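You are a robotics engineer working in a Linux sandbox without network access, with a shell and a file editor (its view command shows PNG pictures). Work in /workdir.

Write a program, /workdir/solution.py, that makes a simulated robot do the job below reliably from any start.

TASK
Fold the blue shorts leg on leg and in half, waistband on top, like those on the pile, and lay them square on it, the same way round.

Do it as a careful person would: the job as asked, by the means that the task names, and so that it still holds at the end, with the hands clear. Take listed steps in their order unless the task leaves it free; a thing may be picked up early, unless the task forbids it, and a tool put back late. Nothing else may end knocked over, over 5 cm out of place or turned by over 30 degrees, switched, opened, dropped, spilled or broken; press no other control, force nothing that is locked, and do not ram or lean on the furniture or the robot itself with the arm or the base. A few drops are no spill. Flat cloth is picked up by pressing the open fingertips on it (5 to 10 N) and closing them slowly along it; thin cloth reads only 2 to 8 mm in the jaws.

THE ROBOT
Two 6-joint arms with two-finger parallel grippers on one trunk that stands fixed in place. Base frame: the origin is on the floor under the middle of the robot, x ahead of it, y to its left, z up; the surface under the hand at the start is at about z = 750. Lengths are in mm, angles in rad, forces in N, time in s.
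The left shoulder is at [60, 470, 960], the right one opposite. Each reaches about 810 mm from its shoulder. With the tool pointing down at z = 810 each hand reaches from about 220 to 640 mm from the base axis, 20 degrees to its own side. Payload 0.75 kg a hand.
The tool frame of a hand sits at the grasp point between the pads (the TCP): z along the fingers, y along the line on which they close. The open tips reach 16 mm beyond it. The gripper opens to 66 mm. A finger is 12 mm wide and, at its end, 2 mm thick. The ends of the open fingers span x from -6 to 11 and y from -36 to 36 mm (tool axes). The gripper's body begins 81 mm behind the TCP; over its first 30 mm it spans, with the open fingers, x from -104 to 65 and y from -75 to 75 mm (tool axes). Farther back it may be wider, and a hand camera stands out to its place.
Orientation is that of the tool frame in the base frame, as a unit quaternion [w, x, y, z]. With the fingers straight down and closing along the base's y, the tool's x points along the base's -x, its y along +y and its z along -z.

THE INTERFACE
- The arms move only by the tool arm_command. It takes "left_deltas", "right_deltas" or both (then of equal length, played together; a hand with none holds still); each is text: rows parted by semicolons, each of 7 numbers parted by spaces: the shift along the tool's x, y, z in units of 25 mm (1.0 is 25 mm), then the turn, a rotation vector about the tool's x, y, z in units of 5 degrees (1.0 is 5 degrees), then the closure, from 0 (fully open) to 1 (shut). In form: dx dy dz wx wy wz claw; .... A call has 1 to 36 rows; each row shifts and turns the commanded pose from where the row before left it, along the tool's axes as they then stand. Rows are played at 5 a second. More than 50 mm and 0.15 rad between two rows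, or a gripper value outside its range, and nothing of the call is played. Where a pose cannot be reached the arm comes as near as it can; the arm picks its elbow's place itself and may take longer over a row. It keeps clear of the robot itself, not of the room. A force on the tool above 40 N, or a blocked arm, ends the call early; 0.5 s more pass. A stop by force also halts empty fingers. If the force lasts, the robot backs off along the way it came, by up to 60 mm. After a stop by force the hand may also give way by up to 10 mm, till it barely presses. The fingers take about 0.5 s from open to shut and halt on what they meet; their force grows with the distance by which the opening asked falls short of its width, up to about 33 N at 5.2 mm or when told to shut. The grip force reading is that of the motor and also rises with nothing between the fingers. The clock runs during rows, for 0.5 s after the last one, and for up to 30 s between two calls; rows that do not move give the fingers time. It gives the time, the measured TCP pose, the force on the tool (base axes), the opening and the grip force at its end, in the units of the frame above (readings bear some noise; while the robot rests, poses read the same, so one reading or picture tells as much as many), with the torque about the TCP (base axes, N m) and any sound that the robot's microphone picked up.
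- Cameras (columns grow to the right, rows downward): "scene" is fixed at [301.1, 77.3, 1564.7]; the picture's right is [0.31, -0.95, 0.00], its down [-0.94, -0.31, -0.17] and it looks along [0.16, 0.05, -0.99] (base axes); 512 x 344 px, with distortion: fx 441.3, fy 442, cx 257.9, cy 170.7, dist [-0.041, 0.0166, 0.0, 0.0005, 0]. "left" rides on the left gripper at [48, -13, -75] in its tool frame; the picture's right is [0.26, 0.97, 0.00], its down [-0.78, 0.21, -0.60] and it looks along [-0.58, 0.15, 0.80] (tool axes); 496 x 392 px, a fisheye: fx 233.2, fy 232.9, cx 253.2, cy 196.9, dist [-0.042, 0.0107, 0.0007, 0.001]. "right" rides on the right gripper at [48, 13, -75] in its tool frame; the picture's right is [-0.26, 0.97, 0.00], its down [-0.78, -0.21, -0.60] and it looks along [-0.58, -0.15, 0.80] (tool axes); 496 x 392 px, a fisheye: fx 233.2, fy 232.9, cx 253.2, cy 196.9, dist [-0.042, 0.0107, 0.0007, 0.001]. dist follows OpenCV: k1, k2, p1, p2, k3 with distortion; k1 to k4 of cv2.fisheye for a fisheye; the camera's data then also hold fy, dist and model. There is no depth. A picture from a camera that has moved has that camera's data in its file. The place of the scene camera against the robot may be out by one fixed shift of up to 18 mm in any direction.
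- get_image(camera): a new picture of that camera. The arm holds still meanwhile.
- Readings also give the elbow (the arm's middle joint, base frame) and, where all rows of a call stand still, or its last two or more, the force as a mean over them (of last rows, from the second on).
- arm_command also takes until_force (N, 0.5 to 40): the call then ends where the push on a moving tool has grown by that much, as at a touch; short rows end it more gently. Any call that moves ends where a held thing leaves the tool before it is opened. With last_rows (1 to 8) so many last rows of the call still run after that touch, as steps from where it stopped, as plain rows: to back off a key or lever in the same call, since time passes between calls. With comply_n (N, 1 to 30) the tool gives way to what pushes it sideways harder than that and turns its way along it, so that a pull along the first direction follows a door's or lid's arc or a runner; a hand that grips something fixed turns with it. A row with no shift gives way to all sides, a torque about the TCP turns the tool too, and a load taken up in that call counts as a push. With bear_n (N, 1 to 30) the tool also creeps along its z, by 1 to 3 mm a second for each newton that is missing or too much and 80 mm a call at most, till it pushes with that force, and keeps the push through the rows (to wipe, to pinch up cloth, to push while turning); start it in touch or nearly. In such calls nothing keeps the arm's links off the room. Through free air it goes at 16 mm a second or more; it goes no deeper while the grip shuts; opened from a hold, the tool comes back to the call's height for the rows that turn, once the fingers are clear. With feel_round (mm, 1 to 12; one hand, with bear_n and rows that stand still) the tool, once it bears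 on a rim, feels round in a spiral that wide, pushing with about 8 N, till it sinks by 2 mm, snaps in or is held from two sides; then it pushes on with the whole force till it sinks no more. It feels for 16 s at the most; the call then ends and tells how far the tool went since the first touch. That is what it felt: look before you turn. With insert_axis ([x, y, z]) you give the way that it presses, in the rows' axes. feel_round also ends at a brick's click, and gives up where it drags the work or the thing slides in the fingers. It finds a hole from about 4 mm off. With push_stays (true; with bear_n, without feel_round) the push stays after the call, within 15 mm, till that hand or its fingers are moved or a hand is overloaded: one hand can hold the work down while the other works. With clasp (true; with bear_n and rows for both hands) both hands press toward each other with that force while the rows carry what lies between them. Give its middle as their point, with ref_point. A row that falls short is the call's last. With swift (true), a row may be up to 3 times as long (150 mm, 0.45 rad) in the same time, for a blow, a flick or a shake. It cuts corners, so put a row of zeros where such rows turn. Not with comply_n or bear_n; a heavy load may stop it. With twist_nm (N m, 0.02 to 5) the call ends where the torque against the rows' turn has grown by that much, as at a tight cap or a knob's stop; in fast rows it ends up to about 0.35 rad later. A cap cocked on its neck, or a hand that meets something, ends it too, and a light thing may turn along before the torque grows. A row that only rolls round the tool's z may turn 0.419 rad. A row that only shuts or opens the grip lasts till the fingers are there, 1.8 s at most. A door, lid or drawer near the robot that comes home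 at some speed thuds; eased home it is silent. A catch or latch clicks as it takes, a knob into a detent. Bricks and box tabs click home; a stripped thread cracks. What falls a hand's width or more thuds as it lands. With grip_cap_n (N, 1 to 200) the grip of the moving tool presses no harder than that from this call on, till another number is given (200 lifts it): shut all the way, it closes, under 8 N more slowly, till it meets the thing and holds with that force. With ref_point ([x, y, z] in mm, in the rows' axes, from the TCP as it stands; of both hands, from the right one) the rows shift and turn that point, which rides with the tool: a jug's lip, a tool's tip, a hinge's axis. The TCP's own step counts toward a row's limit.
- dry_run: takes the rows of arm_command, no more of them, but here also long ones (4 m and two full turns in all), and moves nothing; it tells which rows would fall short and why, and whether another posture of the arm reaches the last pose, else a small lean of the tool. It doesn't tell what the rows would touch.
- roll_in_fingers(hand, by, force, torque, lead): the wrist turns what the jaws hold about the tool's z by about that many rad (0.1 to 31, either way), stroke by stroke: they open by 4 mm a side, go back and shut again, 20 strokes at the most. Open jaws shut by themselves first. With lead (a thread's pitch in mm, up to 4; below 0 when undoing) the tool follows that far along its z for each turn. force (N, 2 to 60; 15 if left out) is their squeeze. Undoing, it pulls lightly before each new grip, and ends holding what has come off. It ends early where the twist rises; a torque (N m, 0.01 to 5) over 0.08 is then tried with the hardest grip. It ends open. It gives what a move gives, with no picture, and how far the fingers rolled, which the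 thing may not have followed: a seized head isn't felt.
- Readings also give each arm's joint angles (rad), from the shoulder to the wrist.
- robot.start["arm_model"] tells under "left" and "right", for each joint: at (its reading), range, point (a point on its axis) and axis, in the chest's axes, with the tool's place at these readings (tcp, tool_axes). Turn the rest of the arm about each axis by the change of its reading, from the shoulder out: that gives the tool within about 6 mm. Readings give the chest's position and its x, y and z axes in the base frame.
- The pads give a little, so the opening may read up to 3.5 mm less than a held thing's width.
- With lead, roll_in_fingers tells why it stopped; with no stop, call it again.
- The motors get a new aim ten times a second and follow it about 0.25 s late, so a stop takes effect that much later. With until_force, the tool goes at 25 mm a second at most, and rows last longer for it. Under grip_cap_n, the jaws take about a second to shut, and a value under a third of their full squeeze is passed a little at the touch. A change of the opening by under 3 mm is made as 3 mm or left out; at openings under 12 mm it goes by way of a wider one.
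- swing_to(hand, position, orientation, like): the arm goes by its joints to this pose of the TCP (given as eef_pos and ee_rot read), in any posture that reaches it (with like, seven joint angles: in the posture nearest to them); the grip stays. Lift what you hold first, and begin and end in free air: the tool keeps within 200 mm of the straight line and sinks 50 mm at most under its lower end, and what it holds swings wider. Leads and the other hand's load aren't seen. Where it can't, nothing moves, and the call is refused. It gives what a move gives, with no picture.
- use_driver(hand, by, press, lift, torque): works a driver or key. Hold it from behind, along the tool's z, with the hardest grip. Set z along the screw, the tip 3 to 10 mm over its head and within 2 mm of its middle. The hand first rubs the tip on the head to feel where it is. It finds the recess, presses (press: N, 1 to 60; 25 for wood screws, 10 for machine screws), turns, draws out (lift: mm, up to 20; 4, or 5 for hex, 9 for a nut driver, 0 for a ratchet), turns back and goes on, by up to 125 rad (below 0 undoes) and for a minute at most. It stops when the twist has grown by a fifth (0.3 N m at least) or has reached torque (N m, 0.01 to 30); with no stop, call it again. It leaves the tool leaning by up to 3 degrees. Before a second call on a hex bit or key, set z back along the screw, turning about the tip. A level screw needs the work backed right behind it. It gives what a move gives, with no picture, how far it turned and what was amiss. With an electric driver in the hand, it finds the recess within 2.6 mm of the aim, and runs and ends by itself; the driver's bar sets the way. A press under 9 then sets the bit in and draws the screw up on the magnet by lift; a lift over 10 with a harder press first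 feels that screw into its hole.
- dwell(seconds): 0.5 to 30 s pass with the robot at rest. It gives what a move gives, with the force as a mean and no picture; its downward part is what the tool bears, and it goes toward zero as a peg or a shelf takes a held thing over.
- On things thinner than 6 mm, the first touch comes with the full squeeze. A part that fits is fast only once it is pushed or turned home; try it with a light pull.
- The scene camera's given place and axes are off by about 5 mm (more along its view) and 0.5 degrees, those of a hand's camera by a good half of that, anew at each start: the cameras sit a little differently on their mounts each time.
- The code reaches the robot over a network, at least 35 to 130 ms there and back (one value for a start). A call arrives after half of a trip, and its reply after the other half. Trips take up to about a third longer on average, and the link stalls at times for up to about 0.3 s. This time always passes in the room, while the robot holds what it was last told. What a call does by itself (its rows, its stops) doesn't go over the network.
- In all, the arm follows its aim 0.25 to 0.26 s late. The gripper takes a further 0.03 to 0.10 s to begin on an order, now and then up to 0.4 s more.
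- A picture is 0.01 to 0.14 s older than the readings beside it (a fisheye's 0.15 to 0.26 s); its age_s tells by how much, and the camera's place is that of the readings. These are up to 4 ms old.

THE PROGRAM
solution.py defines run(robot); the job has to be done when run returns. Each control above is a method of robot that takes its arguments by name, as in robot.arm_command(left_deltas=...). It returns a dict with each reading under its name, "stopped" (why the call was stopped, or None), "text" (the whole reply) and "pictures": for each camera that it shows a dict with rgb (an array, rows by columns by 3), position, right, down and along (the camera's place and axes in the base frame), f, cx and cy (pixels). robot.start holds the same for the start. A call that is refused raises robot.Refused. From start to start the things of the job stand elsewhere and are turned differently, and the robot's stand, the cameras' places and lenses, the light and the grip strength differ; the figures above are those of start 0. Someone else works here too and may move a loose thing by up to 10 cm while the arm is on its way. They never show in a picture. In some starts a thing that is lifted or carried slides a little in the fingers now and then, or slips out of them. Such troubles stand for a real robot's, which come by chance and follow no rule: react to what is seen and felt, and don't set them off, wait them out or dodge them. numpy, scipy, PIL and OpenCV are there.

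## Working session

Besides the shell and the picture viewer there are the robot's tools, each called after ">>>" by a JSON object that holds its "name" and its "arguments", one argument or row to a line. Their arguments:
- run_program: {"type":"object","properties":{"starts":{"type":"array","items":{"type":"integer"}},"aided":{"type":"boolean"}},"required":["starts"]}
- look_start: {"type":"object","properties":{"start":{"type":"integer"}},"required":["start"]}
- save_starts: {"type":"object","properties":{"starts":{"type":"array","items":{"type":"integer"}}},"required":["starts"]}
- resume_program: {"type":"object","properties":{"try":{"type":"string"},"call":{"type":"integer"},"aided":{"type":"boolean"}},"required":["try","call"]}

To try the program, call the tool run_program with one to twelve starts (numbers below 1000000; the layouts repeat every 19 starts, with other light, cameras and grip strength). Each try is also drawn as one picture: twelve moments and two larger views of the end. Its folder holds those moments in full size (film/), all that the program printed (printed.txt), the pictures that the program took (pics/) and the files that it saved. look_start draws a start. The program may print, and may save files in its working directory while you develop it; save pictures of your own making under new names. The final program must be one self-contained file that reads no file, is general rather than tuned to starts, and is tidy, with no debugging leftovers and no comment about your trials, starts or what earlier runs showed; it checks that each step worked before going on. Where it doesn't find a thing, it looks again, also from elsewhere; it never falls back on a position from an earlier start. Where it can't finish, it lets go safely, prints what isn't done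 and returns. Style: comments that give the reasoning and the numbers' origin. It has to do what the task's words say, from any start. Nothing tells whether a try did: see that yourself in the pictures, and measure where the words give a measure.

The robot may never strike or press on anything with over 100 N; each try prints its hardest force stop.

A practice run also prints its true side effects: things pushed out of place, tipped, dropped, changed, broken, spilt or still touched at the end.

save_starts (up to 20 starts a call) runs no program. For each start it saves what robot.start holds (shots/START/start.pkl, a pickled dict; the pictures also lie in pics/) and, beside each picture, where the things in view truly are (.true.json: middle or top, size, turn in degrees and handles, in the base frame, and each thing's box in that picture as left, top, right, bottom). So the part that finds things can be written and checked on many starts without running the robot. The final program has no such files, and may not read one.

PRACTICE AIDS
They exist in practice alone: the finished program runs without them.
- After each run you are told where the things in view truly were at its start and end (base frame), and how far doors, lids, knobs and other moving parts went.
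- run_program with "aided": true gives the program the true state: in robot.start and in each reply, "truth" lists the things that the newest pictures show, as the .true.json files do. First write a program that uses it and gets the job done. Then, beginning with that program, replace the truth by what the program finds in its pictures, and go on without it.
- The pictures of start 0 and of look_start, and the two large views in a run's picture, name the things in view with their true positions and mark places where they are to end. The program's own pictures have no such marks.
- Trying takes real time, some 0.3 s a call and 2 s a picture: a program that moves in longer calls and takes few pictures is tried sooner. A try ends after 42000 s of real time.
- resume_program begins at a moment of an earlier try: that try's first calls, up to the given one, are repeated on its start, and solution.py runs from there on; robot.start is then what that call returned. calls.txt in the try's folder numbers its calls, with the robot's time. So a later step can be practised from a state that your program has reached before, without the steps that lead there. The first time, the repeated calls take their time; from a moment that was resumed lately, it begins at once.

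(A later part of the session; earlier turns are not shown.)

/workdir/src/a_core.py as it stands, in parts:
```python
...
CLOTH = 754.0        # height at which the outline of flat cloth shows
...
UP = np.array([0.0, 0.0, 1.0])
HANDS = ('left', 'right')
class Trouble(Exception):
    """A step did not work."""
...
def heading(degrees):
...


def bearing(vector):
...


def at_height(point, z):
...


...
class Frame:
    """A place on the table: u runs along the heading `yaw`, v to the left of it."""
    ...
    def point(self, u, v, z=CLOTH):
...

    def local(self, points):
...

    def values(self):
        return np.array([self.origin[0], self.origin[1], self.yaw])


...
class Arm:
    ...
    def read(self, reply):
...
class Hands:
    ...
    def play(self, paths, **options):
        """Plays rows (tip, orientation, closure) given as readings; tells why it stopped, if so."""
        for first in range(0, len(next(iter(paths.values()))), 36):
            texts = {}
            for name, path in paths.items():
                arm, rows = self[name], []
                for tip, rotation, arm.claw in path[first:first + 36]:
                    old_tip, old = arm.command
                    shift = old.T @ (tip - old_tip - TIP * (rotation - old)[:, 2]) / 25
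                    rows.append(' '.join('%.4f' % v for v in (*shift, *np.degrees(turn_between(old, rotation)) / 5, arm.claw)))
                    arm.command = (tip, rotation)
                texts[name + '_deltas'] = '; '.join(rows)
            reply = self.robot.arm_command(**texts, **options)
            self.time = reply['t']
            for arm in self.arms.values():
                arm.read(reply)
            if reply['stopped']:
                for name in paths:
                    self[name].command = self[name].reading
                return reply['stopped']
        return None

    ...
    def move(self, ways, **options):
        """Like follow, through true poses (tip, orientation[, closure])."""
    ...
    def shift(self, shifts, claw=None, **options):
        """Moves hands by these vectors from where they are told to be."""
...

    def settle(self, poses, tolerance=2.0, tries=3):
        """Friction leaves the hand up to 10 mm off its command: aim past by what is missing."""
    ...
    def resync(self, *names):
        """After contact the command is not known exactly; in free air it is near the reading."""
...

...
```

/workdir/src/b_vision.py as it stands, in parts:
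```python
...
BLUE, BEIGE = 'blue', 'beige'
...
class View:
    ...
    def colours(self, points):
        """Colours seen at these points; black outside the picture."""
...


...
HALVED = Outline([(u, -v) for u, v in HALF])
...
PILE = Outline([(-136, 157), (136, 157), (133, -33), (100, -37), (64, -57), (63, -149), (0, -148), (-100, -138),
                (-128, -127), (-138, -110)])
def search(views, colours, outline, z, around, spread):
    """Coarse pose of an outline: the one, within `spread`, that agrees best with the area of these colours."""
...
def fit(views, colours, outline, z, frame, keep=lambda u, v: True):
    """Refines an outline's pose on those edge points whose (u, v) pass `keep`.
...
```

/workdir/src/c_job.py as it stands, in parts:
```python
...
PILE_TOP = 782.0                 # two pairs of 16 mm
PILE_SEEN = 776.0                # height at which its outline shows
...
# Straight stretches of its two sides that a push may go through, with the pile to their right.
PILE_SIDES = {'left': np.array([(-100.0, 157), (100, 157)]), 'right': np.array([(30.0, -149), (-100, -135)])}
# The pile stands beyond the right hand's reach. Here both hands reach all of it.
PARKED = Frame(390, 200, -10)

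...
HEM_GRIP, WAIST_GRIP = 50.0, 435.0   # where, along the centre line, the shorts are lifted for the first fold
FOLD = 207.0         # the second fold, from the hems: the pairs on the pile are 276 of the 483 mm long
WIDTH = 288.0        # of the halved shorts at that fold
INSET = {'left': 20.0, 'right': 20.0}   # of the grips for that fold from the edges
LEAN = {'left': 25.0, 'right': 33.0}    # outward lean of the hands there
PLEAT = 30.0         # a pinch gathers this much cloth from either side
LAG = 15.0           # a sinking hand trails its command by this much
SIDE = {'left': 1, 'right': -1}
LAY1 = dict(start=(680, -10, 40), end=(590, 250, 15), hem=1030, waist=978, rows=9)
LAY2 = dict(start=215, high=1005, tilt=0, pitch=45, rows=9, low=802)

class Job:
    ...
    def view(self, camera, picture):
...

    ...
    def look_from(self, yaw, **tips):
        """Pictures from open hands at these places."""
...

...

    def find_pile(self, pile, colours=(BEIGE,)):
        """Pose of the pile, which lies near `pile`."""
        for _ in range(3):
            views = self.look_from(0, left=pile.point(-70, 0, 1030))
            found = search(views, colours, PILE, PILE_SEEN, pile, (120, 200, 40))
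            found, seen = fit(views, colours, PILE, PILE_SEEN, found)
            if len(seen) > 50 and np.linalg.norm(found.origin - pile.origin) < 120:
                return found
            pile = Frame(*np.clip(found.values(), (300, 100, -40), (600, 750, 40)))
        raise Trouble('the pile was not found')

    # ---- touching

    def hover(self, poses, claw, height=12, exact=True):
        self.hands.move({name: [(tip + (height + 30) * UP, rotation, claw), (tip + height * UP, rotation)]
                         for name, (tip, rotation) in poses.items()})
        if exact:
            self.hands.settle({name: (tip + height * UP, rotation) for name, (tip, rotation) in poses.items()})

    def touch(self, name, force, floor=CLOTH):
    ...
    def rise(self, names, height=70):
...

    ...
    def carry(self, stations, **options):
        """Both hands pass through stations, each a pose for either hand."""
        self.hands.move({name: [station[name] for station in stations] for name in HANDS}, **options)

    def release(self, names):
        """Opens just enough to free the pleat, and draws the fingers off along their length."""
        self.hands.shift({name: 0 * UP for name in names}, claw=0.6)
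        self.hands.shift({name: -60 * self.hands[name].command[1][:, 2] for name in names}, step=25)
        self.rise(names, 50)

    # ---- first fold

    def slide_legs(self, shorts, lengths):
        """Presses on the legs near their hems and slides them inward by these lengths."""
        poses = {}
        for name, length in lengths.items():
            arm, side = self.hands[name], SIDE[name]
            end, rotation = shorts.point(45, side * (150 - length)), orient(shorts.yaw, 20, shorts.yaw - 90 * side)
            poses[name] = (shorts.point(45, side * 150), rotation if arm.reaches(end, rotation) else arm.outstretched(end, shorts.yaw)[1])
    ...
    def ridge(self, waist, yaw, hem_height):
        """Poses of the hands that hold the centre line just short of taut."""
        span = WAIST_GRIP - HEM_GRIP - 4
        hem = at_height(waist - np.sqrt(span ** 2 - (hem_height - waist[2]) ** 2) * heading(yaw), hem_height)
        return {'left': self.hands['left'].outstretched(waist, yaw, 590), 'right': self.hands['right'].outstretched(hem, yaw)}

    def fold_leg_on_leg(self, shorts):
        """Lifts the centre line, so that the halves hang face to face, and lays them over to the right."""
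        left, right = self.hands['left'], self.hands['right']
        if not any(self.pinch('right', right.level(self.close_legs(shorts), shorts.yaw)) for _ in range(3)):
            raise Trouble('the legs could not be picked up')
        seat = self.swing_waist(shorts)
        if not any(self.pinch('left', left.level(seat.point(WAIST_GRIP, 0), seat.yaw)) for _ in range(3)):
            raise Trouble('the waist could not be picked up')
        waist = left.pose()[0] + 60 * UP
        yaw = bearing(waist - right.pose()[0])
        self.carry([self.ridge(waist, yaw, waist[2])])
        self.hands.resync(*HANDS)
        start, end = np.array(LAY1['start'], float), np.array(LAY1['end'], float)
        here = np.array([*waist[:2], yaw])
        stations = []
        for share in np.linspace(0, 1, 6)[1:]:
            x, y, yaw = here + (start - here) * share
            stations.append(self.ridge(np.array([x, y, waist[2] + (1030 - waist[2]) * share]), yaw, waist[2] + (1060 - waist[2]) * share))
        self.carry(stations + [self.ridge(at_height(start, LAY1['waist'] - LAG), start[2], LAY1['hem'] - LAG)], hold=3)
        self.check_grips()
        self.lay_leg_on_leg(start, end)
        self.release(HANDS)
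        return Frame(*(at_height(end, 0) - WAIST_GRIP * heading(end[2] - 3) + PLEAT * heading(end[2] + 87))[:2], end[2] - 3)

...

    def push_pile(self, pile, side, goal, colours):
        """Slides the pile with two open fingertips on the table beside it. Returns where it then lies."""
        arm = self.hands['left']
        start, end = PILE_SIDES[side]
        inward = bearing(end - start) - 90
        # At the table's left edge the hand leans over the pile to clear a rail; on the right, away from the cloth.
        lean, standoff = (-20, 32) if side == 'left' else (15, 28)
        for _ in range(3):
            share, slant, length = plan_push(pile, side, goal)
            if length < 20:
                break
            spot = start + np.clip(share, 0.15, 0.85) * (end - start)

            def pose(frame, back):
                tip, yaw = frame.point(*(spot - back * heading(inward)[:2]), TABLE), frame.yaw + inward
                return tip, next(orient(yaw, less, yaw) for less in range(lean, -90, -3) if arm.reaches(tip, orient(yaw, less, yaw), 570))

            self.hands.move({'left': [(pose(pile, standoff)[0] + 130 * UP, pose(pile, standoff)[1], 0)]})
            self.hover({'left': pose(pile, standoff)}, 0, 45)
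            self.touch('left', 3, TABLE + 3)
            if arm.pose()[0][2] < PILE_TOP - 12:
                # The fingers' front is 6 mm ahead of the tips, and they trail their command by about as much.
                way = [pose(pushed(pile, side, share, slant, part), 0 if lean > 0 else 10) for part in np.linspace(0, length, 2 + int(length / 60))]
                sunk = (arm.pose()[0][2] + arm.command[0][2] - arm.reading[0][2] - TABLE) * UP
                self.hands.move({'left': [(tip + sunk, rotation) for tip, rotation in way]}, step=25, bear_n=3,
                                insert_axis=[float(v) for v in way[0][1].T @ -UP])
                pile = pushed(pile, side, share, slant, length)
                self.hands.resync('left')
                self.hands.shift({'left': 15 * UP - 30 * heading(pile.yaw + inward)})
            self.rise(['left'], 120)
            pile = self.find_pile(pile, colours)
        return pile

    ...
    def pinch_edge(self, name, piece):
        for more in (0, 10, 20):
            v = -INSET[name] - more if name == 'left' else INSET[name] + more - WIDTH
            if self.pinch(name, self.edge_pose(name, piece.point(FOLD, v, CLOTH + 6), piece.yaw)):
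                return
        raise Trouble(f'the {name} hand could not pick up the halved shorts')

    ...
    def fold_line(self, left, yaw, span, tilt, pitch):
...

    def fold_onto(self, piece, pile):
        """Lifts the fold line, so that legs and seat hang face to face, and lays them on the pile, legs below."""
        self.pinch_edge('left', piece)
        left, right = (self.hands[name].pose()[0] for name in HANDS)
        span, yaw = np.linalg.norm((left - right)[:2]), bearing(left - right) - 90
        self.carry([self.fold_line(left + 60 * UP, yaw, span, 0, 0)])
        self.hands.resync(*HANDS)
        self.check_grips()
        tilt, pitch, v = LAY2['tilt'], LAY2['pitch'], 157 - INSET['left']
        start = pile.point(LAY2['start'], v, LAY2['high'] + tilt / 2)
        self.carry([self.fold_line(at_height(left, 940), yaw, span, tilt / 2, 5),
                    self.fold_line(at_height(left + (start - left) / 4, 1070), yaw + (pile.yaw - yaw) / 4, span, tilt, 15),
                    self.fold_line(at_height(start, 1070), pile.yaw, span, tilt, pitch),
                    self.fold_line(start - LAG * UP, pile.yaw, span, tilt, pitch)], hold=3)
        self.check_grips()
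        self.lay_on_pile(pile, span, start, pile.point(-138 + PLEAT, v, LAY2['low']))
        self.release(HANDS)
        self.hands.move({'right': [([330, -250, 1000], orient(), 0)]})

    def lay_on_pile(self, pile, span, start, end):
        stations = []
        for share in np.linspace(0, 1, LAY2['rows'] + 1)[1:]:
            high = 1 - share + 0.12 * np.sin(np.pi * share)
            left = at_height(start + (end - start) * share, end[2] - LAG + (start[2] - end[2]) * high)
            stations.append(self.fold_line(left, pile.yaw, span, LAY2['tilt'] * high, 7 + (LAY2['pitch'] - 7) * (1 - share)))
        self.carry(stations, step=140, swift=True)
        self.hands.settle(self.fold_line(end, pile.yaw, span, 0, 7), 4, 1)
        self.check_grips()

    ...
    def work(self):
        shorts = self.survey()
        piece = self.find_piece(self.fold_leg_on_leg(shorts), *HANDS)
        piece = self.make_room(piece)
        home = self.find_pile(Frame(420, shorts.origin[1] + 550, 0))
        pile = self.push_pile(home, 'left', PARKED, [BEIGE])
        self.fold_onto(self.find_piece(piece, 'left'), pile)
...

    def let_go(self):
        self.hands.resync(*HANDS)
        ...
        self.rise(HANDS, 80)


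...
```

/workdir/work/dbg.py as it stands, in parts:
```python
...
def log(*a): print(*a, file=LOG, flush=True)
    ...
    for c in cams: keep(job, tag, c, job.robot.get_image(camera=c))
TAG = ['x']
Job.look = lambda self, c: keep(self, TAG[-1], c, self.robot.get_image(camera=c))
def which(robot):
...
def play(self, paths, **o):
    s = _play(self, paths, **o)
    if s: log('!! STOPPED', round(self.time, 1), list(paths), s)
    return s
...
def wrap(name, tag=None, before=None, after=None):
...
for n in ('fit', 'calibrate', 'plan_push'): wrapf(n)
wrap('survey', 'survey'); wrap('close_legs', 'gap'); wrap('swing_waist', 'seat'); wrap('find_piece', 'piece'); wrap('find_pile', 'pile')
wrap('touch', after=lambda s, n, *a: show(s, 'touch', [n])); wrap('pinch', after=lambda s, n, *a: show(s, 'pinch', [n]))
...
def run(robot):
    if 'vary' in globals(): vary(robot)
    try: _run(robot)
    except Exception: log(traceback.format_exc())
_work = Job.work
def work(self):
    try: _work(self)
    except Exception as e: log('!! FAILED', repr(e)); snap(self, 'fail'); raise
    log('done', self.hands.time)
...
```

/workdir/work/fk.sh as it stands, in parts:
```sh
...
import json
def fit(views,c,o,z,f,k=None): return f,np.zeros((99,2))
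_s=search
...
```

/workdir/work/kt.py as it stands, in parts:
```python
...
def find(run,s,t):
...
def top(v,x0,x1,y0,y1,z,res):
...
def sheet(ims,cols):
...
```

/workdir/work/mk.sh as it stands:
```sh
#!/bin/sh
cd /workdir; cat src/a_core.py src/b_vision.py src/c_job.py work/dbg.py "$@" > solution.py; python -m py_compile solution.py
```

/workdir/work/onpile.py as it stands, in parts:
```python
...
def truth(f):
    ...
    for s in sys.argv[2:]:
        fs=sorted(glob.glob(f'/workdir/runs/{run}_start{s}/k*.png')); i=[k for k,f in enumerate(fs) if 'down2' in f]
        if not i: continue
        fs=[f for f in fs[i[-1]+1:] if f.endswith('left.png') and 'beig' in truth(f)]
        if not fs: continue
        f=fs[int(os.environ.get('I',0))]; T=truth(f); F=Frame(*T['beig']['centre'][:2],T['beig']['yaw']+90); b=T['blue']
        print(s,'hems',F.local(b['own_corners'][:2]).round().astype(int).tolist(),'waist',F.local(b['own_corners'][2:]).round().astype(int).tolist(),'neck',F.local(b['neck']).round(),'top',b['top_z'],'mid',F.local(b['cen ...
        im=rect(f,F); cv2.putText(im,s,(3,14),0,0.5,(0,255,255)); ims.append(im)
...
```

View /workdir/work/v.png

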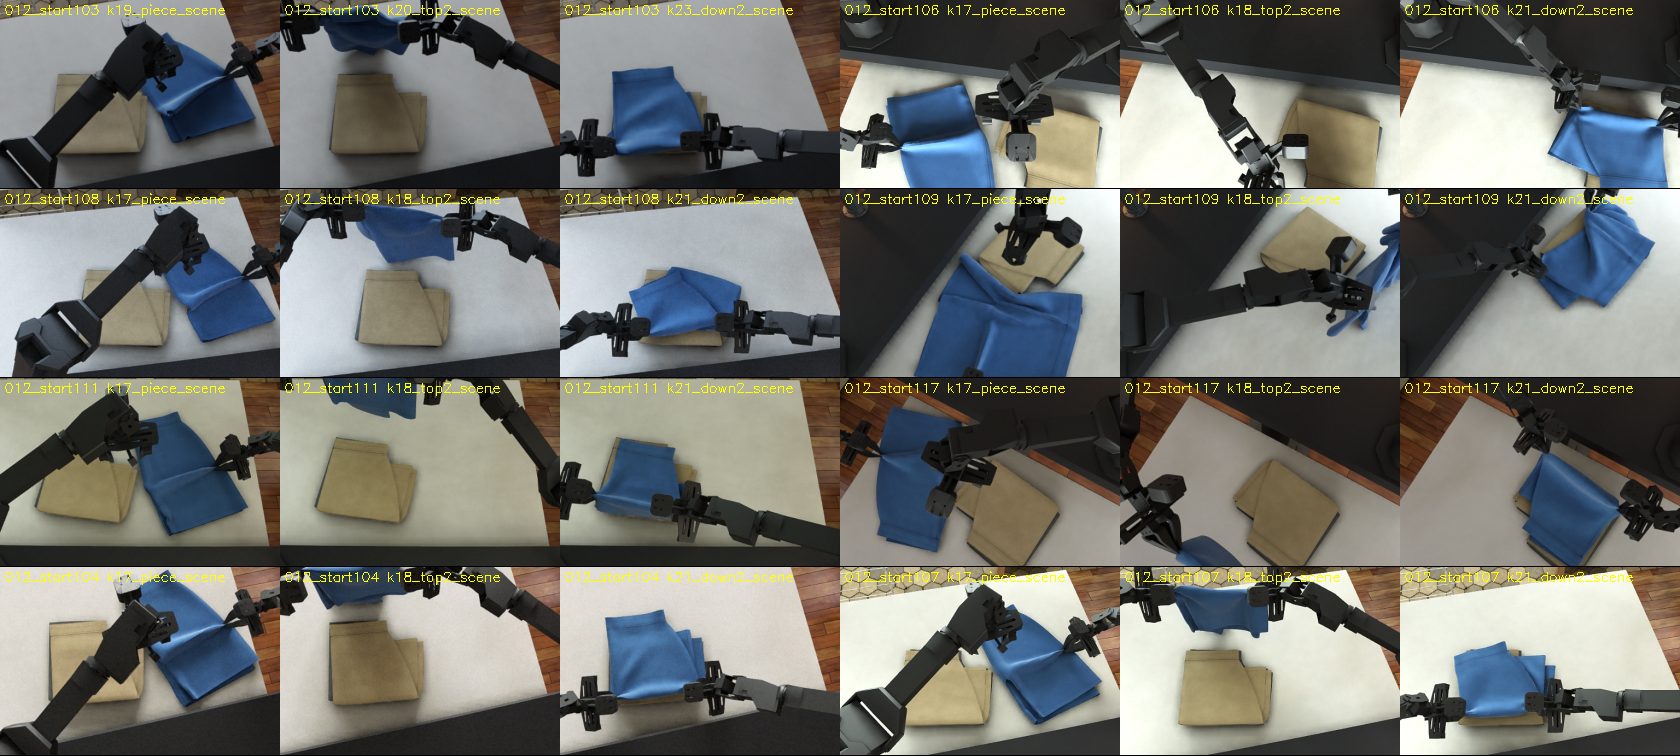

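```bash
cd /workdir && grep -E "^(top2|down2|!!)" runs/012_start111/log.txt runs/012_start117/log.txt runs/012_start100/log.txt -h; grep -n "" runs/012_start117/calls.txt | sed -n 72,82p | cut -c1-260; for s in 100 101 102 104 107 110 117; do echo "== $s"; awk '/^push left/{f=1} f' runs/012_start$s/log.txt | grep -E "^(push|touch .* l .*gap=6[56]|rise .* l .*gap=6[56]|!!|  = plan|= find_pile|  # pile (beig|grey))" | sed -E 's/ t=[0-9.]+//; s/\. +/ /g; s/\.0//g; s/tip=//; s/gap=.*//; s/= find_pile/P/; s/# pile //; s/= plan_push/plan/' | tr -s ' ' | tr '\n' ';' | sed 's/push right/\npush right/'; echo; done
```

```text
top2 t=128.0 l tip=[ 629.  293. 1074.] off=[-8. -6. 84.] F=[-11.   0.  -3.] gap=7.5 sq=20.3
top2 t=128.0 r tip=[ 594.   65. 1077.] off=[-15.  -9.  87.] F=[-8. -5. -1.] gap=6.8 sq=17.3
down2 t=131.9 l tip=[317. 329. 854.] off=[ -1. -10.  92.] F=[ 0. -5.  2.] gap=7.5 sq=20.0
down2 t=131.9 r tip=[277.  98. 866.] off=[-18. -20. 103.] F=[0. 6. 3.] gap=6.5 sq=17.3
top2 t=119.8 l tip=[ 648.  302. 1074.] off=[-7. -2. 83.] F=[-10.  -1.  -4.] gap=3.5 sq=33.4
top2 t=119.8 r tip=[ 610.   43. 1076.] off=[-16. -12.  86.] F=[-1. -1.  1.] gap=3.7 sq=33.3
down2 t=123.5 l tip=[339. 337. 855.] off=[ 5. -9. 91.] F=[ 1. -0.  2.] gap=3.5 sq=32.9
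down2 t=123.5 r tip=[292.  78. 864.] off=[-17. -22. 100.] F=[0. 2. 3.] gap=3.5 sq=32.9
top2 t=149.9 l tip=[ 642.  307. 1000.] off=[-2.  0. 10.] F=[ 1. -1.  3.] gap=2.3 sq=32.8
top2 t=149.9 r tip=[614.  59. 986.] off=[ 1.  4. -4.] F=[-6. -6. -4.] gap=5.2 sq=32.8
down2 t=154.0 l tip=[320. 343. 796.] off=[  5. -14.   7.] F=[ 6. -3. -4.] gap=2.3 sq=32.4
down2 t=154.0 r tip=[301.  94. 800.] off=[31.  3. 13.] F=[10.  9.  3.] gap=6.0 sq=33.3
!! STOPPED 207.1 ['left'] stopped in row 4 (left hand): the force on the tool passed its limit at 48 N (the readings are from after the stop); the commanded pose is now the measured one
72:72 108.4 s arm_command
73:73 109.1 s arm_command
74:74 110.9 s arm_command
75:75 114.4 s arm_command
76:76 115.9 s arm_command
77:77 119.8 s arm_command
78:78 119.8 s get_image
79:79 119.9 s get_image
80:80 120.0 s get_image
81:81 122.8 s arm_command
82:82 123.5 s arm_command
== 100
push left [490.1 642.8 6.6] [390 200 -10.]; plan [ 0.6 -10.7 451.5];touch l [493 833 755.] off=[13 -9 4.] F=[-6 -5 11.] ;rise l [457 385 758.] off=[ -7 -20 -11.] F=[ 6 -4 -5.] ; beige [409, 197, 774] -7; grey [405, 212, 758] -10;P [413.4 196.9 -7.2]; plan [ 1 -22 10.4];touch l [357 -5 760.] off=[ 8 -1 7.] F=[-6 7 10.] ;P [448.2 195 0.4];
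push right [448.2 195 0.4] [490.1 642.8 6.6]; plan [ 0.5 -2.6 448.5];touch l [418 18 755.] off=[11 3 4.] F=[ 1 -1 5.] ;rise l [476 472 762.] off=[-7 20 -7.] F=[-1 0 -4.] ; beige [488, 634, 774] -23; grey [493, 641, 758] -24;P [511.9 627.2 -23.4]; plan [ 0 -22 32.7];touch l [450 464 754.] off=[11 -2 4.] F=[-1 1 6.] ;!! STOPPED 207.1 ['left'] stopped in row 4 (left hand): the force on the tool passed its limit at 48 N (the readings are from after the stop); the commanded pose is now the measured one;rise l [444 436 765.] off=[-6 0 -5.] F=[ 6 -3 -6.] ;P [533.6 635.5 -14.8]; plan [ 0 -22 13.4];
== 101
push left [400.2 618.8 13.3] [390 200 -10.]; plan [ 0.5 -2.4 416.7];touch l [365 809 761.] off=[14 -8 4.] F=[-5 -5 6.] ;rise l [443 389 767.] off=[ -2 -15 -8.] F=[ 8 -4 -5.] ; beige [397, 194, 774] -8; grey [392, 210, 758] -10;P [407.7 193.3 -7.7]; plan [ 1 -22 4.9];touch l [370 -20 765.] off=[13 -4 7.] F=[-3 4 8.] ;P [444.2 198.5 -1.7];
push right [444.2 198.5 -1.7] [400.2 618.8 13.3]; plan [ 0.2 6.8 420.7];touch l [437 24 774.] off=[14 4 4.] F=[-2 1 6.] ;rise l [437 24 774.] off=[14 4 4.] F=[-2 1 6.] ; beige [397, 195, 774] -9;P [436.5 196 -6.6]; plan [ 0.2 8.3 422.5];touch l [419 19 758.] off=[ 5 -10 4.] F=[-8 9 6.] ;rise l [440 433 769.] off=[-5 12 -6.] F=[-1 1 -5.] ; beige [456, 598, 774] -28;P [488.8 599.5 -22 ]; plan [ 0 -20.5 15.6];
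== 102
push left [406.7 602.6 23.3] [390 200 -10.]; plan [ 0.7 -8.2 400.7];touch l [360 791 755.] off=[16 -7 4.] F=[-3 -4 8.] ;rise l [465 384 760.] off=[ -3 -11 -9.] F=[ 8 -3 -6.] ; beige [399, 188, 774] -9; grey [395, 204, 758] -10;P [403.1 187.7 -9.1]; plan [ 1 -22 0.];touch l [364 -15 757.] off=[10 0 7.] F=[-5 8 9.] ;P [416.1 177.1 -8.4];
push right [416.1 177.1 -8.4] [406.7 602.6 23.3]; plan [ 0.3 0.7 423.8];touch l [383 4 753.] off=[15 3 4.] F=[-0 1 8.] ;rise l [470 442 767.] off=[-7 26 -4.] F=[-7 1 2.] ; beige [393, 589, 774] 20; grey [377, 602, 758] 19;P [415.9 588.3 20.9]; plan [ 0 10.6 17 ];
== 104
push left [399 633.4 1.2] [390 200 -10.]; plan [ 0.4 3.5 432 ];touch l [385 822 752.] off=[ 4 -8 4.] F=[-8 -6 8.] ;rise l [420 393 763.] off=[ -1 -10 -8.] F=[ 7 -2 -5.] ; beige [402, 184, 774] -7; grey [397, 199, 758] -10;P [405.4 189.1 -6 ]; plan [ 1 -22 1.9];touch l [365 -10 762.] off=[ 5 -5 7.] F=[-4 5 8.] ;P [416.1 180.4 -2.9];
push right [416.1 180.4 -2.9] [399 633.4 1.2]; plan [ 0.2 9.2 452.6];touch l [404 3 756.] off=[13 2 4.] F=[ 2 -1 7.] ;rise l [401 460 765.] off=[-6 15 -6.] F=[ 1 -0 -6.] ; beige [451, 616, 774] -31; grey [467, 637, 758] -33;P [460.6 612.6 -24.3]; plan [ 0 -12.1 14.5];
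== 107
push left [381.1 528.1 -2.8] [390 200 -10.]; plan [ 0.4 8.2 327.2];touch l [363 718 754.] off=[ 9 -3 4.] F=[-2 1 6.] ;rise l [406 396 763.] off=[ 1 -13 -6.] F=[ 6 -2 -5.] ; beige [397, 193, 774] -8; grey [390, 192, 758] -11;P [401.2 190.3 -8.9]; plan [ 1 -22 0.];touch l [414 -4 759.] off=[ 8 -2 7.] F=[-3 3 8.] ; beige [397, 193, 774] -9;P [412.8 179.3 -5.1];
push right [412.8 179.3 -5.1] [381.1 528.1 -2.8]; plan [ 0.1 15.4 349.9];rise l [379 354 766.] off=[-4 10 -4.] F=[-1 1 -4.] ; beige [452, 514, 774] -43; grey [468, 529, 758] -46;P [464.4 500.1 -40.9]; plan [ 0 -22 11.3];
== 110
push left [425 556 20.6] [390 200 -10.]; plan [ 0.7 -10.1 354.6];touch l [393 746 752.] off=[ 9 -4 4.] F=[-2 -1 7.] ;rise l [467 383 757.] off=[ -4 -11 -10.] F=[ 7 -4 -5.] ; beige [407, 189, 774] -9; grey [403, 194, 758] -11;P [404.5 187.2 -9.1]; plan [ 1 -22 0.];touch l [365 -12 756.] off=[15 2 7.] F=[-2 1 5.] ;P [437.9 192 -4.2];
push right [437.9 192 -4.2] [425 556 20.6]; plan [ 0.3 0.7 361.4];touch l [416 17 750.] off=[11 5 4.] F=[ 1 -1 6.] ;rise l [476 395 765.] off=[-3 21 -2.] F=[-5 2 -0.] ; beige [448, 553, 774] -10; grey [444, 555, 758] -12;P [466.6 548.3 -10.9]; plan [ 0 -22 28.8];touch l [441 374 753.] off=[ 8 -5 4.] F=[ 1 -1 3.] ;rise l [497 397 760.] off=[-1 7 -8.] F=[-3 1 -3.] ; beige [458, 580, 774] -2; grey [450, 575, 758] -5;P [478.4 585.9 -2.2]; plan [ 0 -22 0.];
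== 117
push left [509 667.1 17.8] [390 200 -10.]; plan [ 0.8 -17.8 479.4];touch l [501 864 751.] off=[12 -6 4.] F=[-11 -8 9.] ;rise l [483 379 753.] off=[-11 -28 -14.] F=[ 9 -5 -5.] ; beige [422, 197, 774] -7; grey [421, 210, 758] -9;P [426.3 195.1 -6.9]; plan [ 1 -22 15.2];touch l [380 -5 753.] off=[ 8 -3 7.] F=[-3 2 6.] ;P [391 190.2 -4.5];
push right [391 190.2 -4.5] [509 667.1 17.8]; plan [ 0.7 -14.1 488.4];touch l [320 24 750.] off=[14 3 4.] F=[0 2 7.] ;rise l [506 492 761.] off=[-4 16 -6.] F=[-6 1 -1.] ; beige [535, 669, 774] 14; grey [532, 679, 758] 11;P [506.5 649.3 15.1]; plan [ 0.5 -17.5 17.2];
```

```bash
cd /workdir && cat > work/f1.py <<'E'
"""f1.py RUN starts: offsets of the upper half against the lower after the first fold; close views of the piece"""
from onpile import *
ims=[]
for s in sys.argv[2:]:
    f=find(sys.argv[1],s,'piece_left:0')
    if not f: continue
    t=open(f'/workdir/runs/{sys.argv[1]}_start{s}/log.txt').read(); m=re.search(r'= find_piece t=\d+ \[(.*?)\]',t)
    if not m: continue
    F=Frame(*map(float,m.group(1).split())); b=truth(f)['blue']; c=F.local(b['own_corners']); z=np.array(b['own_corners'])[:,2]
    print(s,'lower hem',c[0].round(),'upper-lower hem',(c[1]-c[0]).round(),'waist',(c[2]-c[3]).round(),'lower waist',c[3].round(),'neck',F.local(b['neck']).round(),b['neck'][2],z,b['top_z'], re.findall(r'(?m)^down t=\S+ . tip=(\[.*?\])',t))
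    U,V=np.meshgrid(np.arange(510,-30,-1.6),np.arange(40,-340,-1.6),indexing='ij')
    im=np.ascontiguousarray(view(f).colours(F.origin+U[...,None]*F.u+V[...,None]*F.v+[0,0,762]).astype('u1')[...,::-1])
    cv2.polylines(im,[np.int32([((40-v)/1.6,(510-u)/1.6) for u,v in HALVED.corners])],True,(0,0,255)); cv2.putText(im,s,(3,14),0,0.5,(0,255,255)); ims.append(im)
sheet(ims,6)
E
cd work; python f1.py 012 100 101 102 103 104 106 107 108 109 110 111 117
```

```text
100 lower hem [   6. -286.] upper-lower hem [ 10. -10.] waist [5. 1.] lower waist [ 484. -177.] neck [471.  16.] 762.0 [770. 751. 752. 778.] 785.0 ['[599. 247. 763.]', '[229. 160. 772.]']
101 lower hem [  -5. -288.] upper-lower hem [-1.  4.] waist [-2. -4.] lower waist [ 474. -179.] neck [466.  10.] 764.0 [781. 751. 752. 779.] 783.0 ['[598. 244. 768.]', '[225. 154. 772.]']
102 lower hem [  -3. -298.] upper-lower hem [ 9. -5.] waist [4. 3.] lower waist [ 477. -190.] neck [471.   5.] 762.0 [770. 751. 752. 768.] 780.0 ['[599. 244. 776.]', '[220. 150. 768.]']
103 lower hem [   2. -310.] upper-lower hem [ 6. 19.] waist [ 5. 28.] lower waist [ 483. -205.] neck [475.  -8.] 770.0 [761. 751. 752. 762.] 772.0 ['[595. 248. 768.]', '[221. 142. 770.]']
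104 lower hem [   8. -315.] upper-lower hem [-8. 30.] waist [-3.  0.] lower waist [ 480. -184.] neck [470.   7.] 766.0 [763. 751. 751. 780.] 782.0 ['[597. 246. 765.]', '[220. 147. 768.]']
106 lower hem [ -16. -284.] upper-lower hem [29. -8.] waist [16. 26.] lower waist [ 470. -199.] neck [473.  -5.] 771.0 [765. 752. 751. 773.] 784.0 ['[600. 245. 775.]', '[221. 152. 767.]']
107 lower hem [  18. -313.] upper-lower hem [-22.  29.] waist [-23.   4.] lower waist [ 486. -171.] neck [462.  19.] 758.0 [766. 752. 751. 775.] 778.0 ['[598. 248. 768.]', '[228. 147. 765.]']
108 lower hem [  -9. -283.] upper-lower hem [10. -9.] waist [ 6. -5.] lower waist [ 471. -178.] neck [465.   8.] 761.0 [769. 752. 753. 782.] 782.0 ['[595. 244. 764.]', '[226. 153. 773.]']
109 lower hem [   0. -307.] upper-lower hem [-5. 32.] waist [-5. 23.] lower waist [ 479. -199.] neck [472.  -2.] 770.0 [765. 751. 751. 766.] 772.0 ['[597. 245. 768.]', '[224. 149. 762.]']
110 lower hem [   2. -283.] upper-lower hem [ 15. -12.] waist [8. 4.] lower waist [ 484. -185.] neck [475.   9.] 762.0 [767. 752. 752. 776.] 783.0 ['[593. 247. 765.]', '[225. 150. 766.]']
111 lower hem [   4. -295.] upper-lower hem [2. 7.] waist [-1.  2.] lower waist [ 483. -182.] neck [470.  12.] 764.0 [781. 752. 752. 773.] 782.0 ['[592. 244. 764.]', '[222. 150. 767.]']
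117 lower hem [  -9. -284.] upper-lower hem [22. -8.] waist [ 9. 27.] lower waist [ 475. -195.] neck [471.   1.] 770.0 [766. 751. 752. 764.] 779.0 ['[598. 251. 766.]', '[231. 155. 773.]']
```

View /workdir/work/v.png

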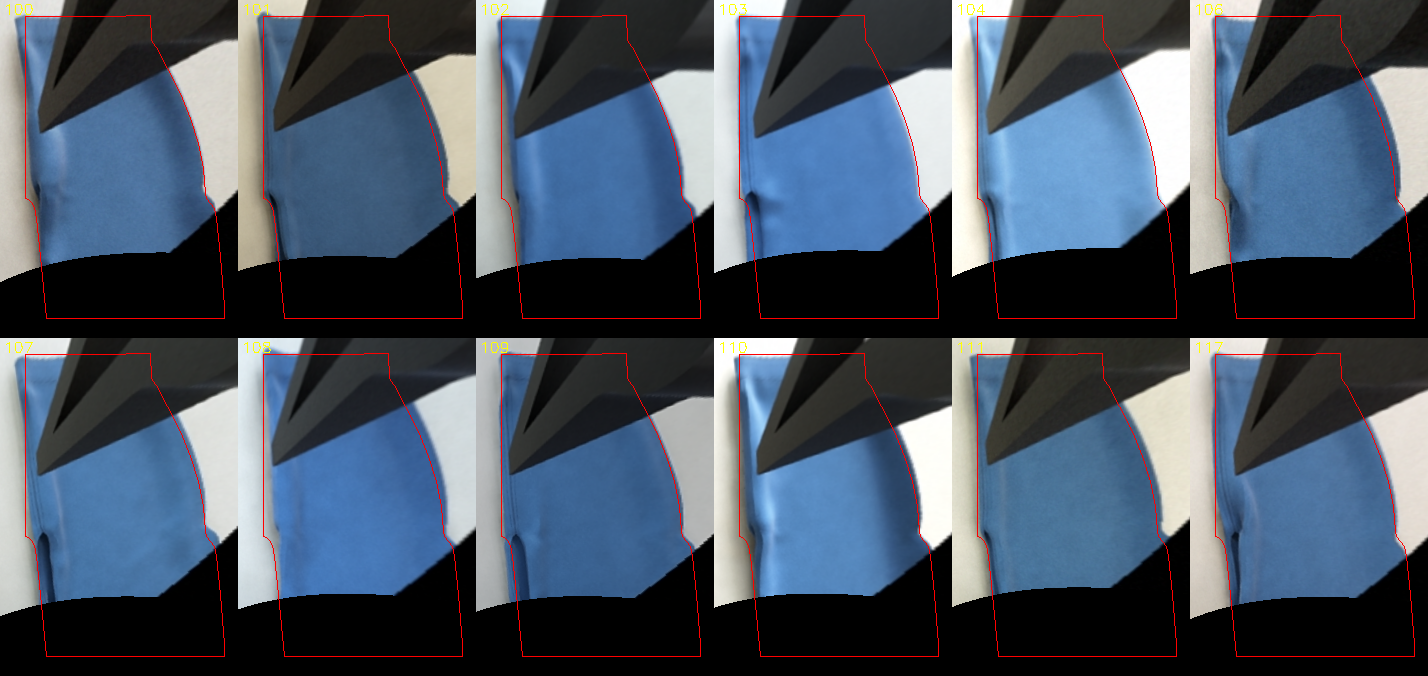

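```bash
cd /workdir && cat > work/f2.py <<'E'
"""f2.py RUN starts: pinch places against the truth, and the result on the pile"""
from onpile import *
run=sys.argv[1]; ims=[]
def num(s): return np.array([float(x) for x in re.findall(r'-?[\d.]+',s)])
for s in sys.argv[2:]:
    t=open(f'/workdir/runs/{run}_start{s}/log.txt').read()
    if 'down2' not in t: continue
    t2=t[t.index('= find_piece'):]
    r=num(re.findall(r'(?m)^touch \S+ r tip=(\[.*?\])',t2)[-1]); l=num(re.findall(r'(?m)^touch \S+ l tip=(\[.*?\])',t2[:t2.index('span')])[-1])
    fs=sorted(glob.glob(f'/workdir/runs/{run}_start{s}/k*.png')); a=truth([f for f in fs if 'piece' in f][0])['blue']; f2=[f for f in fs if 'piece_left' in f][-1]; b=truth(f2)['blue']
    def seat(b,p):
        w=np.mean(b['own_corners'][2:],0); n=np.array(b['neck']); F=Frame(*n[:2],bearing(n-w)-90); return F.local(p).round(), round(F.yaw)
    i=[k for k,f in enumerate(fs) if 'down2' in f]; f=[f for f in fs[i[-1]+1:] if f.endswith('left.png') and 'beig' in truth(f)][0]; T=truth(f); F=Frame(*T['beig']['centre'][:2],T['beig']['yaw']+90); e=T['blue']
    d=[F.local(num(x)).round() for x in re.findall(r'(?m)^down2 \S+ . tip=(\[.*?\])',t)]
    w=F.local(np.mean(e['own_corners'][2:],0)); n=F.local(e['neck'])
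    print(s,'right',*seat(a,r),'left',*seat(b,l),'down',*d[-2:],'-> neck',n.round(),'waist',w.round(),'turn',round(bearing(n-w)-90),'hem',F.local(e['own_corners'][0]).round(),F.local(e['own_corners'][1]).round())
    im=top(view(f2),120,760,-380,140,762,1.7); cv2.circle(im,(int((140-l[1])/1.7),int((760-l[0])/1.7)),4,(0,0,255),-1); cv2.putText(im,s,(40,40),0,0.5,(0,255,255)); ims.append(im)
sheet(ims,5)
E
cd work; python f2.py 012 100 101 102 103 104 106 107 108 110 111 117
```

```text
100 right [-284. -259.] 10 left [-265.  -15.] 17 down [-106.  134.] [ -95. -115.] -> neck [133. 180.] waist [153.  -8.] turn 6 hem [  57. -142.] [  63. -138.]
101 right [-266. -266.] 11 left [-262.  -24.] 17 down [-93. 134.] [ -86. -106.] -> neck [149. 165.] waist [158. -20.] turn 3 hem [  82. -132.] [ 103. -101.]
102 right [-270. -251.] 11 left [-264.  -15.] 18 down [-107.  136.] [ -88. -101.] -> neck [147. 143.] waist [151. -51.] turn 1 hem [  71. -147.] [  82. -144.]
103 right [-279. -232.] 11 left [-265.    4.] 25 down [-109.  136.] [-103. -100.] -> neck [132. 153.] waist [149. -16.] turn 6 hem [ 61. -96.] [ 60. -62.]
104 right [-272. -260.] 9 left [-260.  -13.] 15 down [-109.  138.] [ -95. -112.] -> neck [151. 158.] waist [160. -28.] turn 3 hem [  59. -148.] [  91. -101.]
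106 right [-270. -253.] 11 left [-223.   -2.] 18 down [-103.  135.] [ -90. -104.] -> neck [ 98. 188.] waist [136.  22.] turn 13 hem [  68. -170.] [  65. -156.]
107 right [-269. -256.] 11 left [-231.  -27.] 14 down [-99. 133.] [-90. -99.] -> neck [107. 187.] waist [142.   8.] turn 11 hem [  59. -163.] [  99. -133.]
108 right [-269. -251.] 12 left [-178.  -15.] 19 down [-95. 132.] [ -77. -109.] -> neck [ 45. 203.] waist [116.  30.] turn 22 hem [  58. -185.] [  73. -195.]
110 right [-284. -256.] 14 left [-274.  -16.] 21 down [-113.  134.] [ -98. -114.] -> neck [135. 173.] waist [158. -15.] turn 7 hem [  72. -119.] [  65. -124.]
111 right [-276. -251.] 12 left [-265.  -23.] 14 down [-100.  131.] [-116. -103.] -> neck [122. 121.] waist [108. -66.] turn -4 hem [ -40. -137.] [ -15. -122.]
117 right [-273. -256.] 11 left [-263.   -6.] 16 down [-99. 129.] [-115. -134.] -> neck [108. 126.] waist [115. -49.] turn 2 hem [  15. -137.] [  27. -137.]
```

```bash
cd /workdir && python - <<'E'
s=open('src/a_core.py').read()
s=s.replace('''    def values(self):''','''    def place(self, other):
        """The frame that is `other` in this one's coordinates."""
        return Frame(*self.point(*other.origin[:2])[:2], self.yaw + other.yaw)

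    def seen_from(self, other):
        """This frame in the other's coordinates."""
        return Frame(*other.local(self.origin), self.yaw - other.yaw)

    def near(self, other, distance, degrees):
        return np.linalg.norm(self.origin - other.origin) < distance and abs(self.yaw - other.yaw) < degrees

    def values(self):''')
s=s.replace('''            if reply['stopped']:
                for name in paths:
                    self[name].command = self[name].reading
                return reply['stopped']
''','''            # A call also ends early where a row is out of reach; friction alone leaves under 40 mm.
            behind = 'bear_n' not in options and any(np.linalg.norm(self[name].command[0] - self[name].reading[0]) > 55 for name in paths)
            if reply['stopped'] or behind:
                self.resync(*paths)
                return reply['stopped'] or 'fell short'
''')
open('src/a_core.py','w').write(s)
s=open('src/c_job.py').read()
def rep(a,b,n=1):
    global s
    assert s.count(a)>=1,a
    s=s.replace(a,b)
rep("'right': np.array([(30.0, -149), (-100, -135)])}","'right': np.array([(20.0, -148), (-100, -135)])}")
rep("PARKED = Frame(390, 200, -10)","PARKED = Frame(375, 190, -10)")
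rep("FOLD = 207.0 ","FOLD = 213.0 ")
rep("'right': 20.0}   # of","'right': 42.0}   # of")
rep("hem=1030, waist=978, rows=9)","hem=1025, waist=968, rows=9, sweep=35)")
rep("LAY2 = dict(start=215, high=1005, tilt=0, pitch=45, rows=9, low=802)","LAY2 = dict(start=185, high=1010, tilt=0, pitch=45, rows=9, low=800, sweep=0, skew=5)")
a=s.index("    def find_pile("); b=s.index("    # ---- touching")
s=s[:a]+'''    def find_seat(self, piece):
        """Pose of the halved shorts as the part above the crotch has it; a pinch bends the legs away from it."""
        views = self.look_from(piece.yaw, left=piece.point(290, -70, 940))
        piece = search(views, [BLUE], HALVED, CLOTH + 12, piece, (40, 40, 15))
        piece, seen = fit(views, [BLUE], HALVED, CLOTH + 12, piece, lambda u, v: u > FOLD + 40)
        if (seen[:, 0] > 460).sum() < 8:
            raise Trouble('the waistband of the halved shorts was not found')
        return piece

    def find_pile(self, pile, loaded=False):
        """Pose of the pile's outline, which lies near `pile`."""
        colours, z = ([BEIGE, BLUE], PILE_TOP + 10) if loaded else ([BEIGE], PILE_SEEN)
        for _ in range(3):
            views = self.look_from(0, left=pile.point(-70, 0, 1030))
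            found = search(views, colours, PILE, z, pile, (120, 200, 40))
            found, seen = fit(views, colours, PILE, z, found)
            if len(seen) > (25 if loaded else 50) and found.near(pile, 120, 90):
                return found
            pile = Frame(*np.clip(found.values(), (300, 100, -40), (600, 750, 40)))
        raise Trouble('the pile was not found')

'''+s[b:]
a=s.index("    def release("); b=s.index("    # ---- first fold")
s=s[:a]+'''    def release(self, sweep):
        """Opens just enough to free the pleats, and tips them over by leaving along `sweep`."""
        self.hands.shift({name: 0 * UP for name in HANDS}, claw=0.6)
        self.hands.shift({name: sweep + 35 * UP for name in HANDS}, step=15)
        self.rise(HANDS, 75)

'''+s[b:]
rep('''        self.release(HANDS)
        return Frame(*(at_height''','''        self.release(LAY1['sweep'] * heading(end[2] + 90))
        return Frame(*(at_height''')
rep('''        self.release(HANDS)
        self.hands.move({'right': [([330''','''        self.release(-LAY2['sweep'] * pile.u)
        self.hands.move({'right': [([330''')
rep("def push_pile(self, pile, side, goal, colours):","def push_pile(self, pile, side, goal, find):")
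rep("        lean, standoff = (-20, 32) if side == 'left' else (15, 28)\n","        lean, standoff, contact = (-20, 32, 16) if side == 'left' else (15, 32, -8)\n")
rep("            if length < 20:\n","            if length < 15 or pile.near(goal, 25, 10):\n")
rep("spot = start + np.clip(share, 0.15, 0.85) * (end - start)","spot = start + np.clip(share, 0.2, 0.8) * (end - start)")
rep("0 if lean > 0 else 10) for","contact) for")
rep("pile = self.find_pile(pile, colours)","pile = find(pile)")
rep("piece.point(FOLD, v, CLOTH + 6)","piece.point(FOLD + (LAY2['skew'] if name == 'left' else 0), v, CLOTH + 6)")
rep("157 - INSET['left']","150 - INSET['left']")
rep('''at_height(left + (start - left) / 4, 1070)''','''at_height(left + (start - left) / 4, 1060)''')
rep('''                    self.fold_line(at_height(start, 1070), pile.yaw, span, tilt, pitch),
                    self.fold_line(start - LAG * UP, pile.yaw, span, tilt, pitch)], hold=3)
''','''                    self.fold_line(at_height(start - 20 * pile.u, 1050), pile.yaw, span, tilt, pitch)])
        self.carry([self.fold_line(start - LAG * UP, pile.yaw, span, tilt, pitch)], hold=2)
''')
rep("pile.point(-138 + PLEAT, v,","pile.point(-142 + PLEAT, v,")
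rep("self.hands.settle(self.fold_line(end, pile.yaw, span, 0, 7), 4, 1)","self.hands.settle(self.fold_line(end, pile.yaw - 1, span, 0, 7), 3, 4)")
a=s.index("        pile = self.push_pile(home, 'left'"); b=s.index("    def let_go")
s=s[:a]+'''        pile = self.push_pile(home, 'left', PARKED, self.find_pile)
        self.fold_onto(self.find_seat(piece), pile)
        # The shorts now hide the pile; from here on it is followed by their outline.
        beneath = pile.seen_from(self.find_pile(pile, True))
        self.push_pile(pile, 'right', home, lambda near: self.find_pile(near, True).place(beneath))

'''+s[b:]
open('src/c_job.py','w').write(s)
s=open('work/dbg.py').read()
rep("wrap('find_pile', 'pile')","wrap('find_pile', 'pile'); wrap('find_seat', 'piece')")
rep("    if s: log('!! STOPPED', round(self.time, 1), list(paths), s)","    if s: log('!! STOPPED', round(self.time, 1), list(paths), s, LAST[0][:300] if s == 'fell short' else '')")
rep("    if 'vary' in globals(): vary(robot)","""    if 'vary' in globals(): vary(robot)
    class Spy:
        def __getattr__(s, k): return getattr(real, k)
        def arm_command(s, **k):
            r = real.arm_command(**k); LAST[0] = r.get('text', ''); print(LAST[0].split('\\n')[0][:300], file=TEXT, flush=True); return r
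    real, robot = robot, Spy()""")
rep("TAG = ['x']","TAG = ['x']; LAST = ['']; TEXT = open('text.txt', 'w')")
open('work/dbg.py','w').write(s)
E
sed -i 's/def fit(views,c,o,z,f,k=None): return f,np.zeros((99,2))/def fit(views,c,o,z,f,k=None): return f,np.zeros((99,2))+480/' work/fk.sh
cat > work/v1.py <<'E'
def vary(robot):
    c = which(robot); k = {(484,105):0,(448,85):1,(452,56):2,(431,17):3,(436,56):4,(448,-65):5,(471,-11):6,(459,52):7,(449,-97):8,(432,2):9,(469,-14):10,(462,64):11,(498,135):12,(494,-110):13,(448,135):14}.get(c, sum(c))
    LAY1.update([dict(sweep=35), dict(sweep=55), dict(sweep=15)][k % 3])
    LAY2.update([dict(sweep=0), dict(sweep=25)][k % 2]); INSET.update([dict(right=42), dict(right=34)][k // 2 % 2])
    log(c, k, LAY1['sweep'], LAY2['sweep'], INSET)
E
work/mk.sh work/v1.py && work/fk.sh 11 1 3
```

```text
== 11
done 120.19999999999999
== 1
   !! short right 74 jump 0.2 [202. 198. 793.] [1.3 1.2 0.2 0.1 1.2 1.1]
   !! short right 16 jump 0.08 [202. 198. 868.] [1.3 1.1 0.3 0.1 1.3 1.1]
done 128.20000000000002
== 3
   !! short right 32 jump 0.2 [212. 180. 798.] [ 1.4  1.2  0.3 -0.   1.2  1.2]
   !! short right 23 jump 0.11 [212. 180. 873.] [ 1.4  1.2  0.2 -0.   1.4  1.1]
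done 139.2
```

```bash
cd /workdir && sed -i "s/self.hands\['right'\].outstretched(hem, yaw)}/self.hands['right'].outstretched(hem, yaw, 555)}/" src/c_job.py && sed -i 's/sweep=55/sweep=48/' work/v1.py && work/mk.sh work/v1.py && work/fk.sh 1 3
```

```text
== 1
done 127.99999999999999
== 3
done 139.2
```

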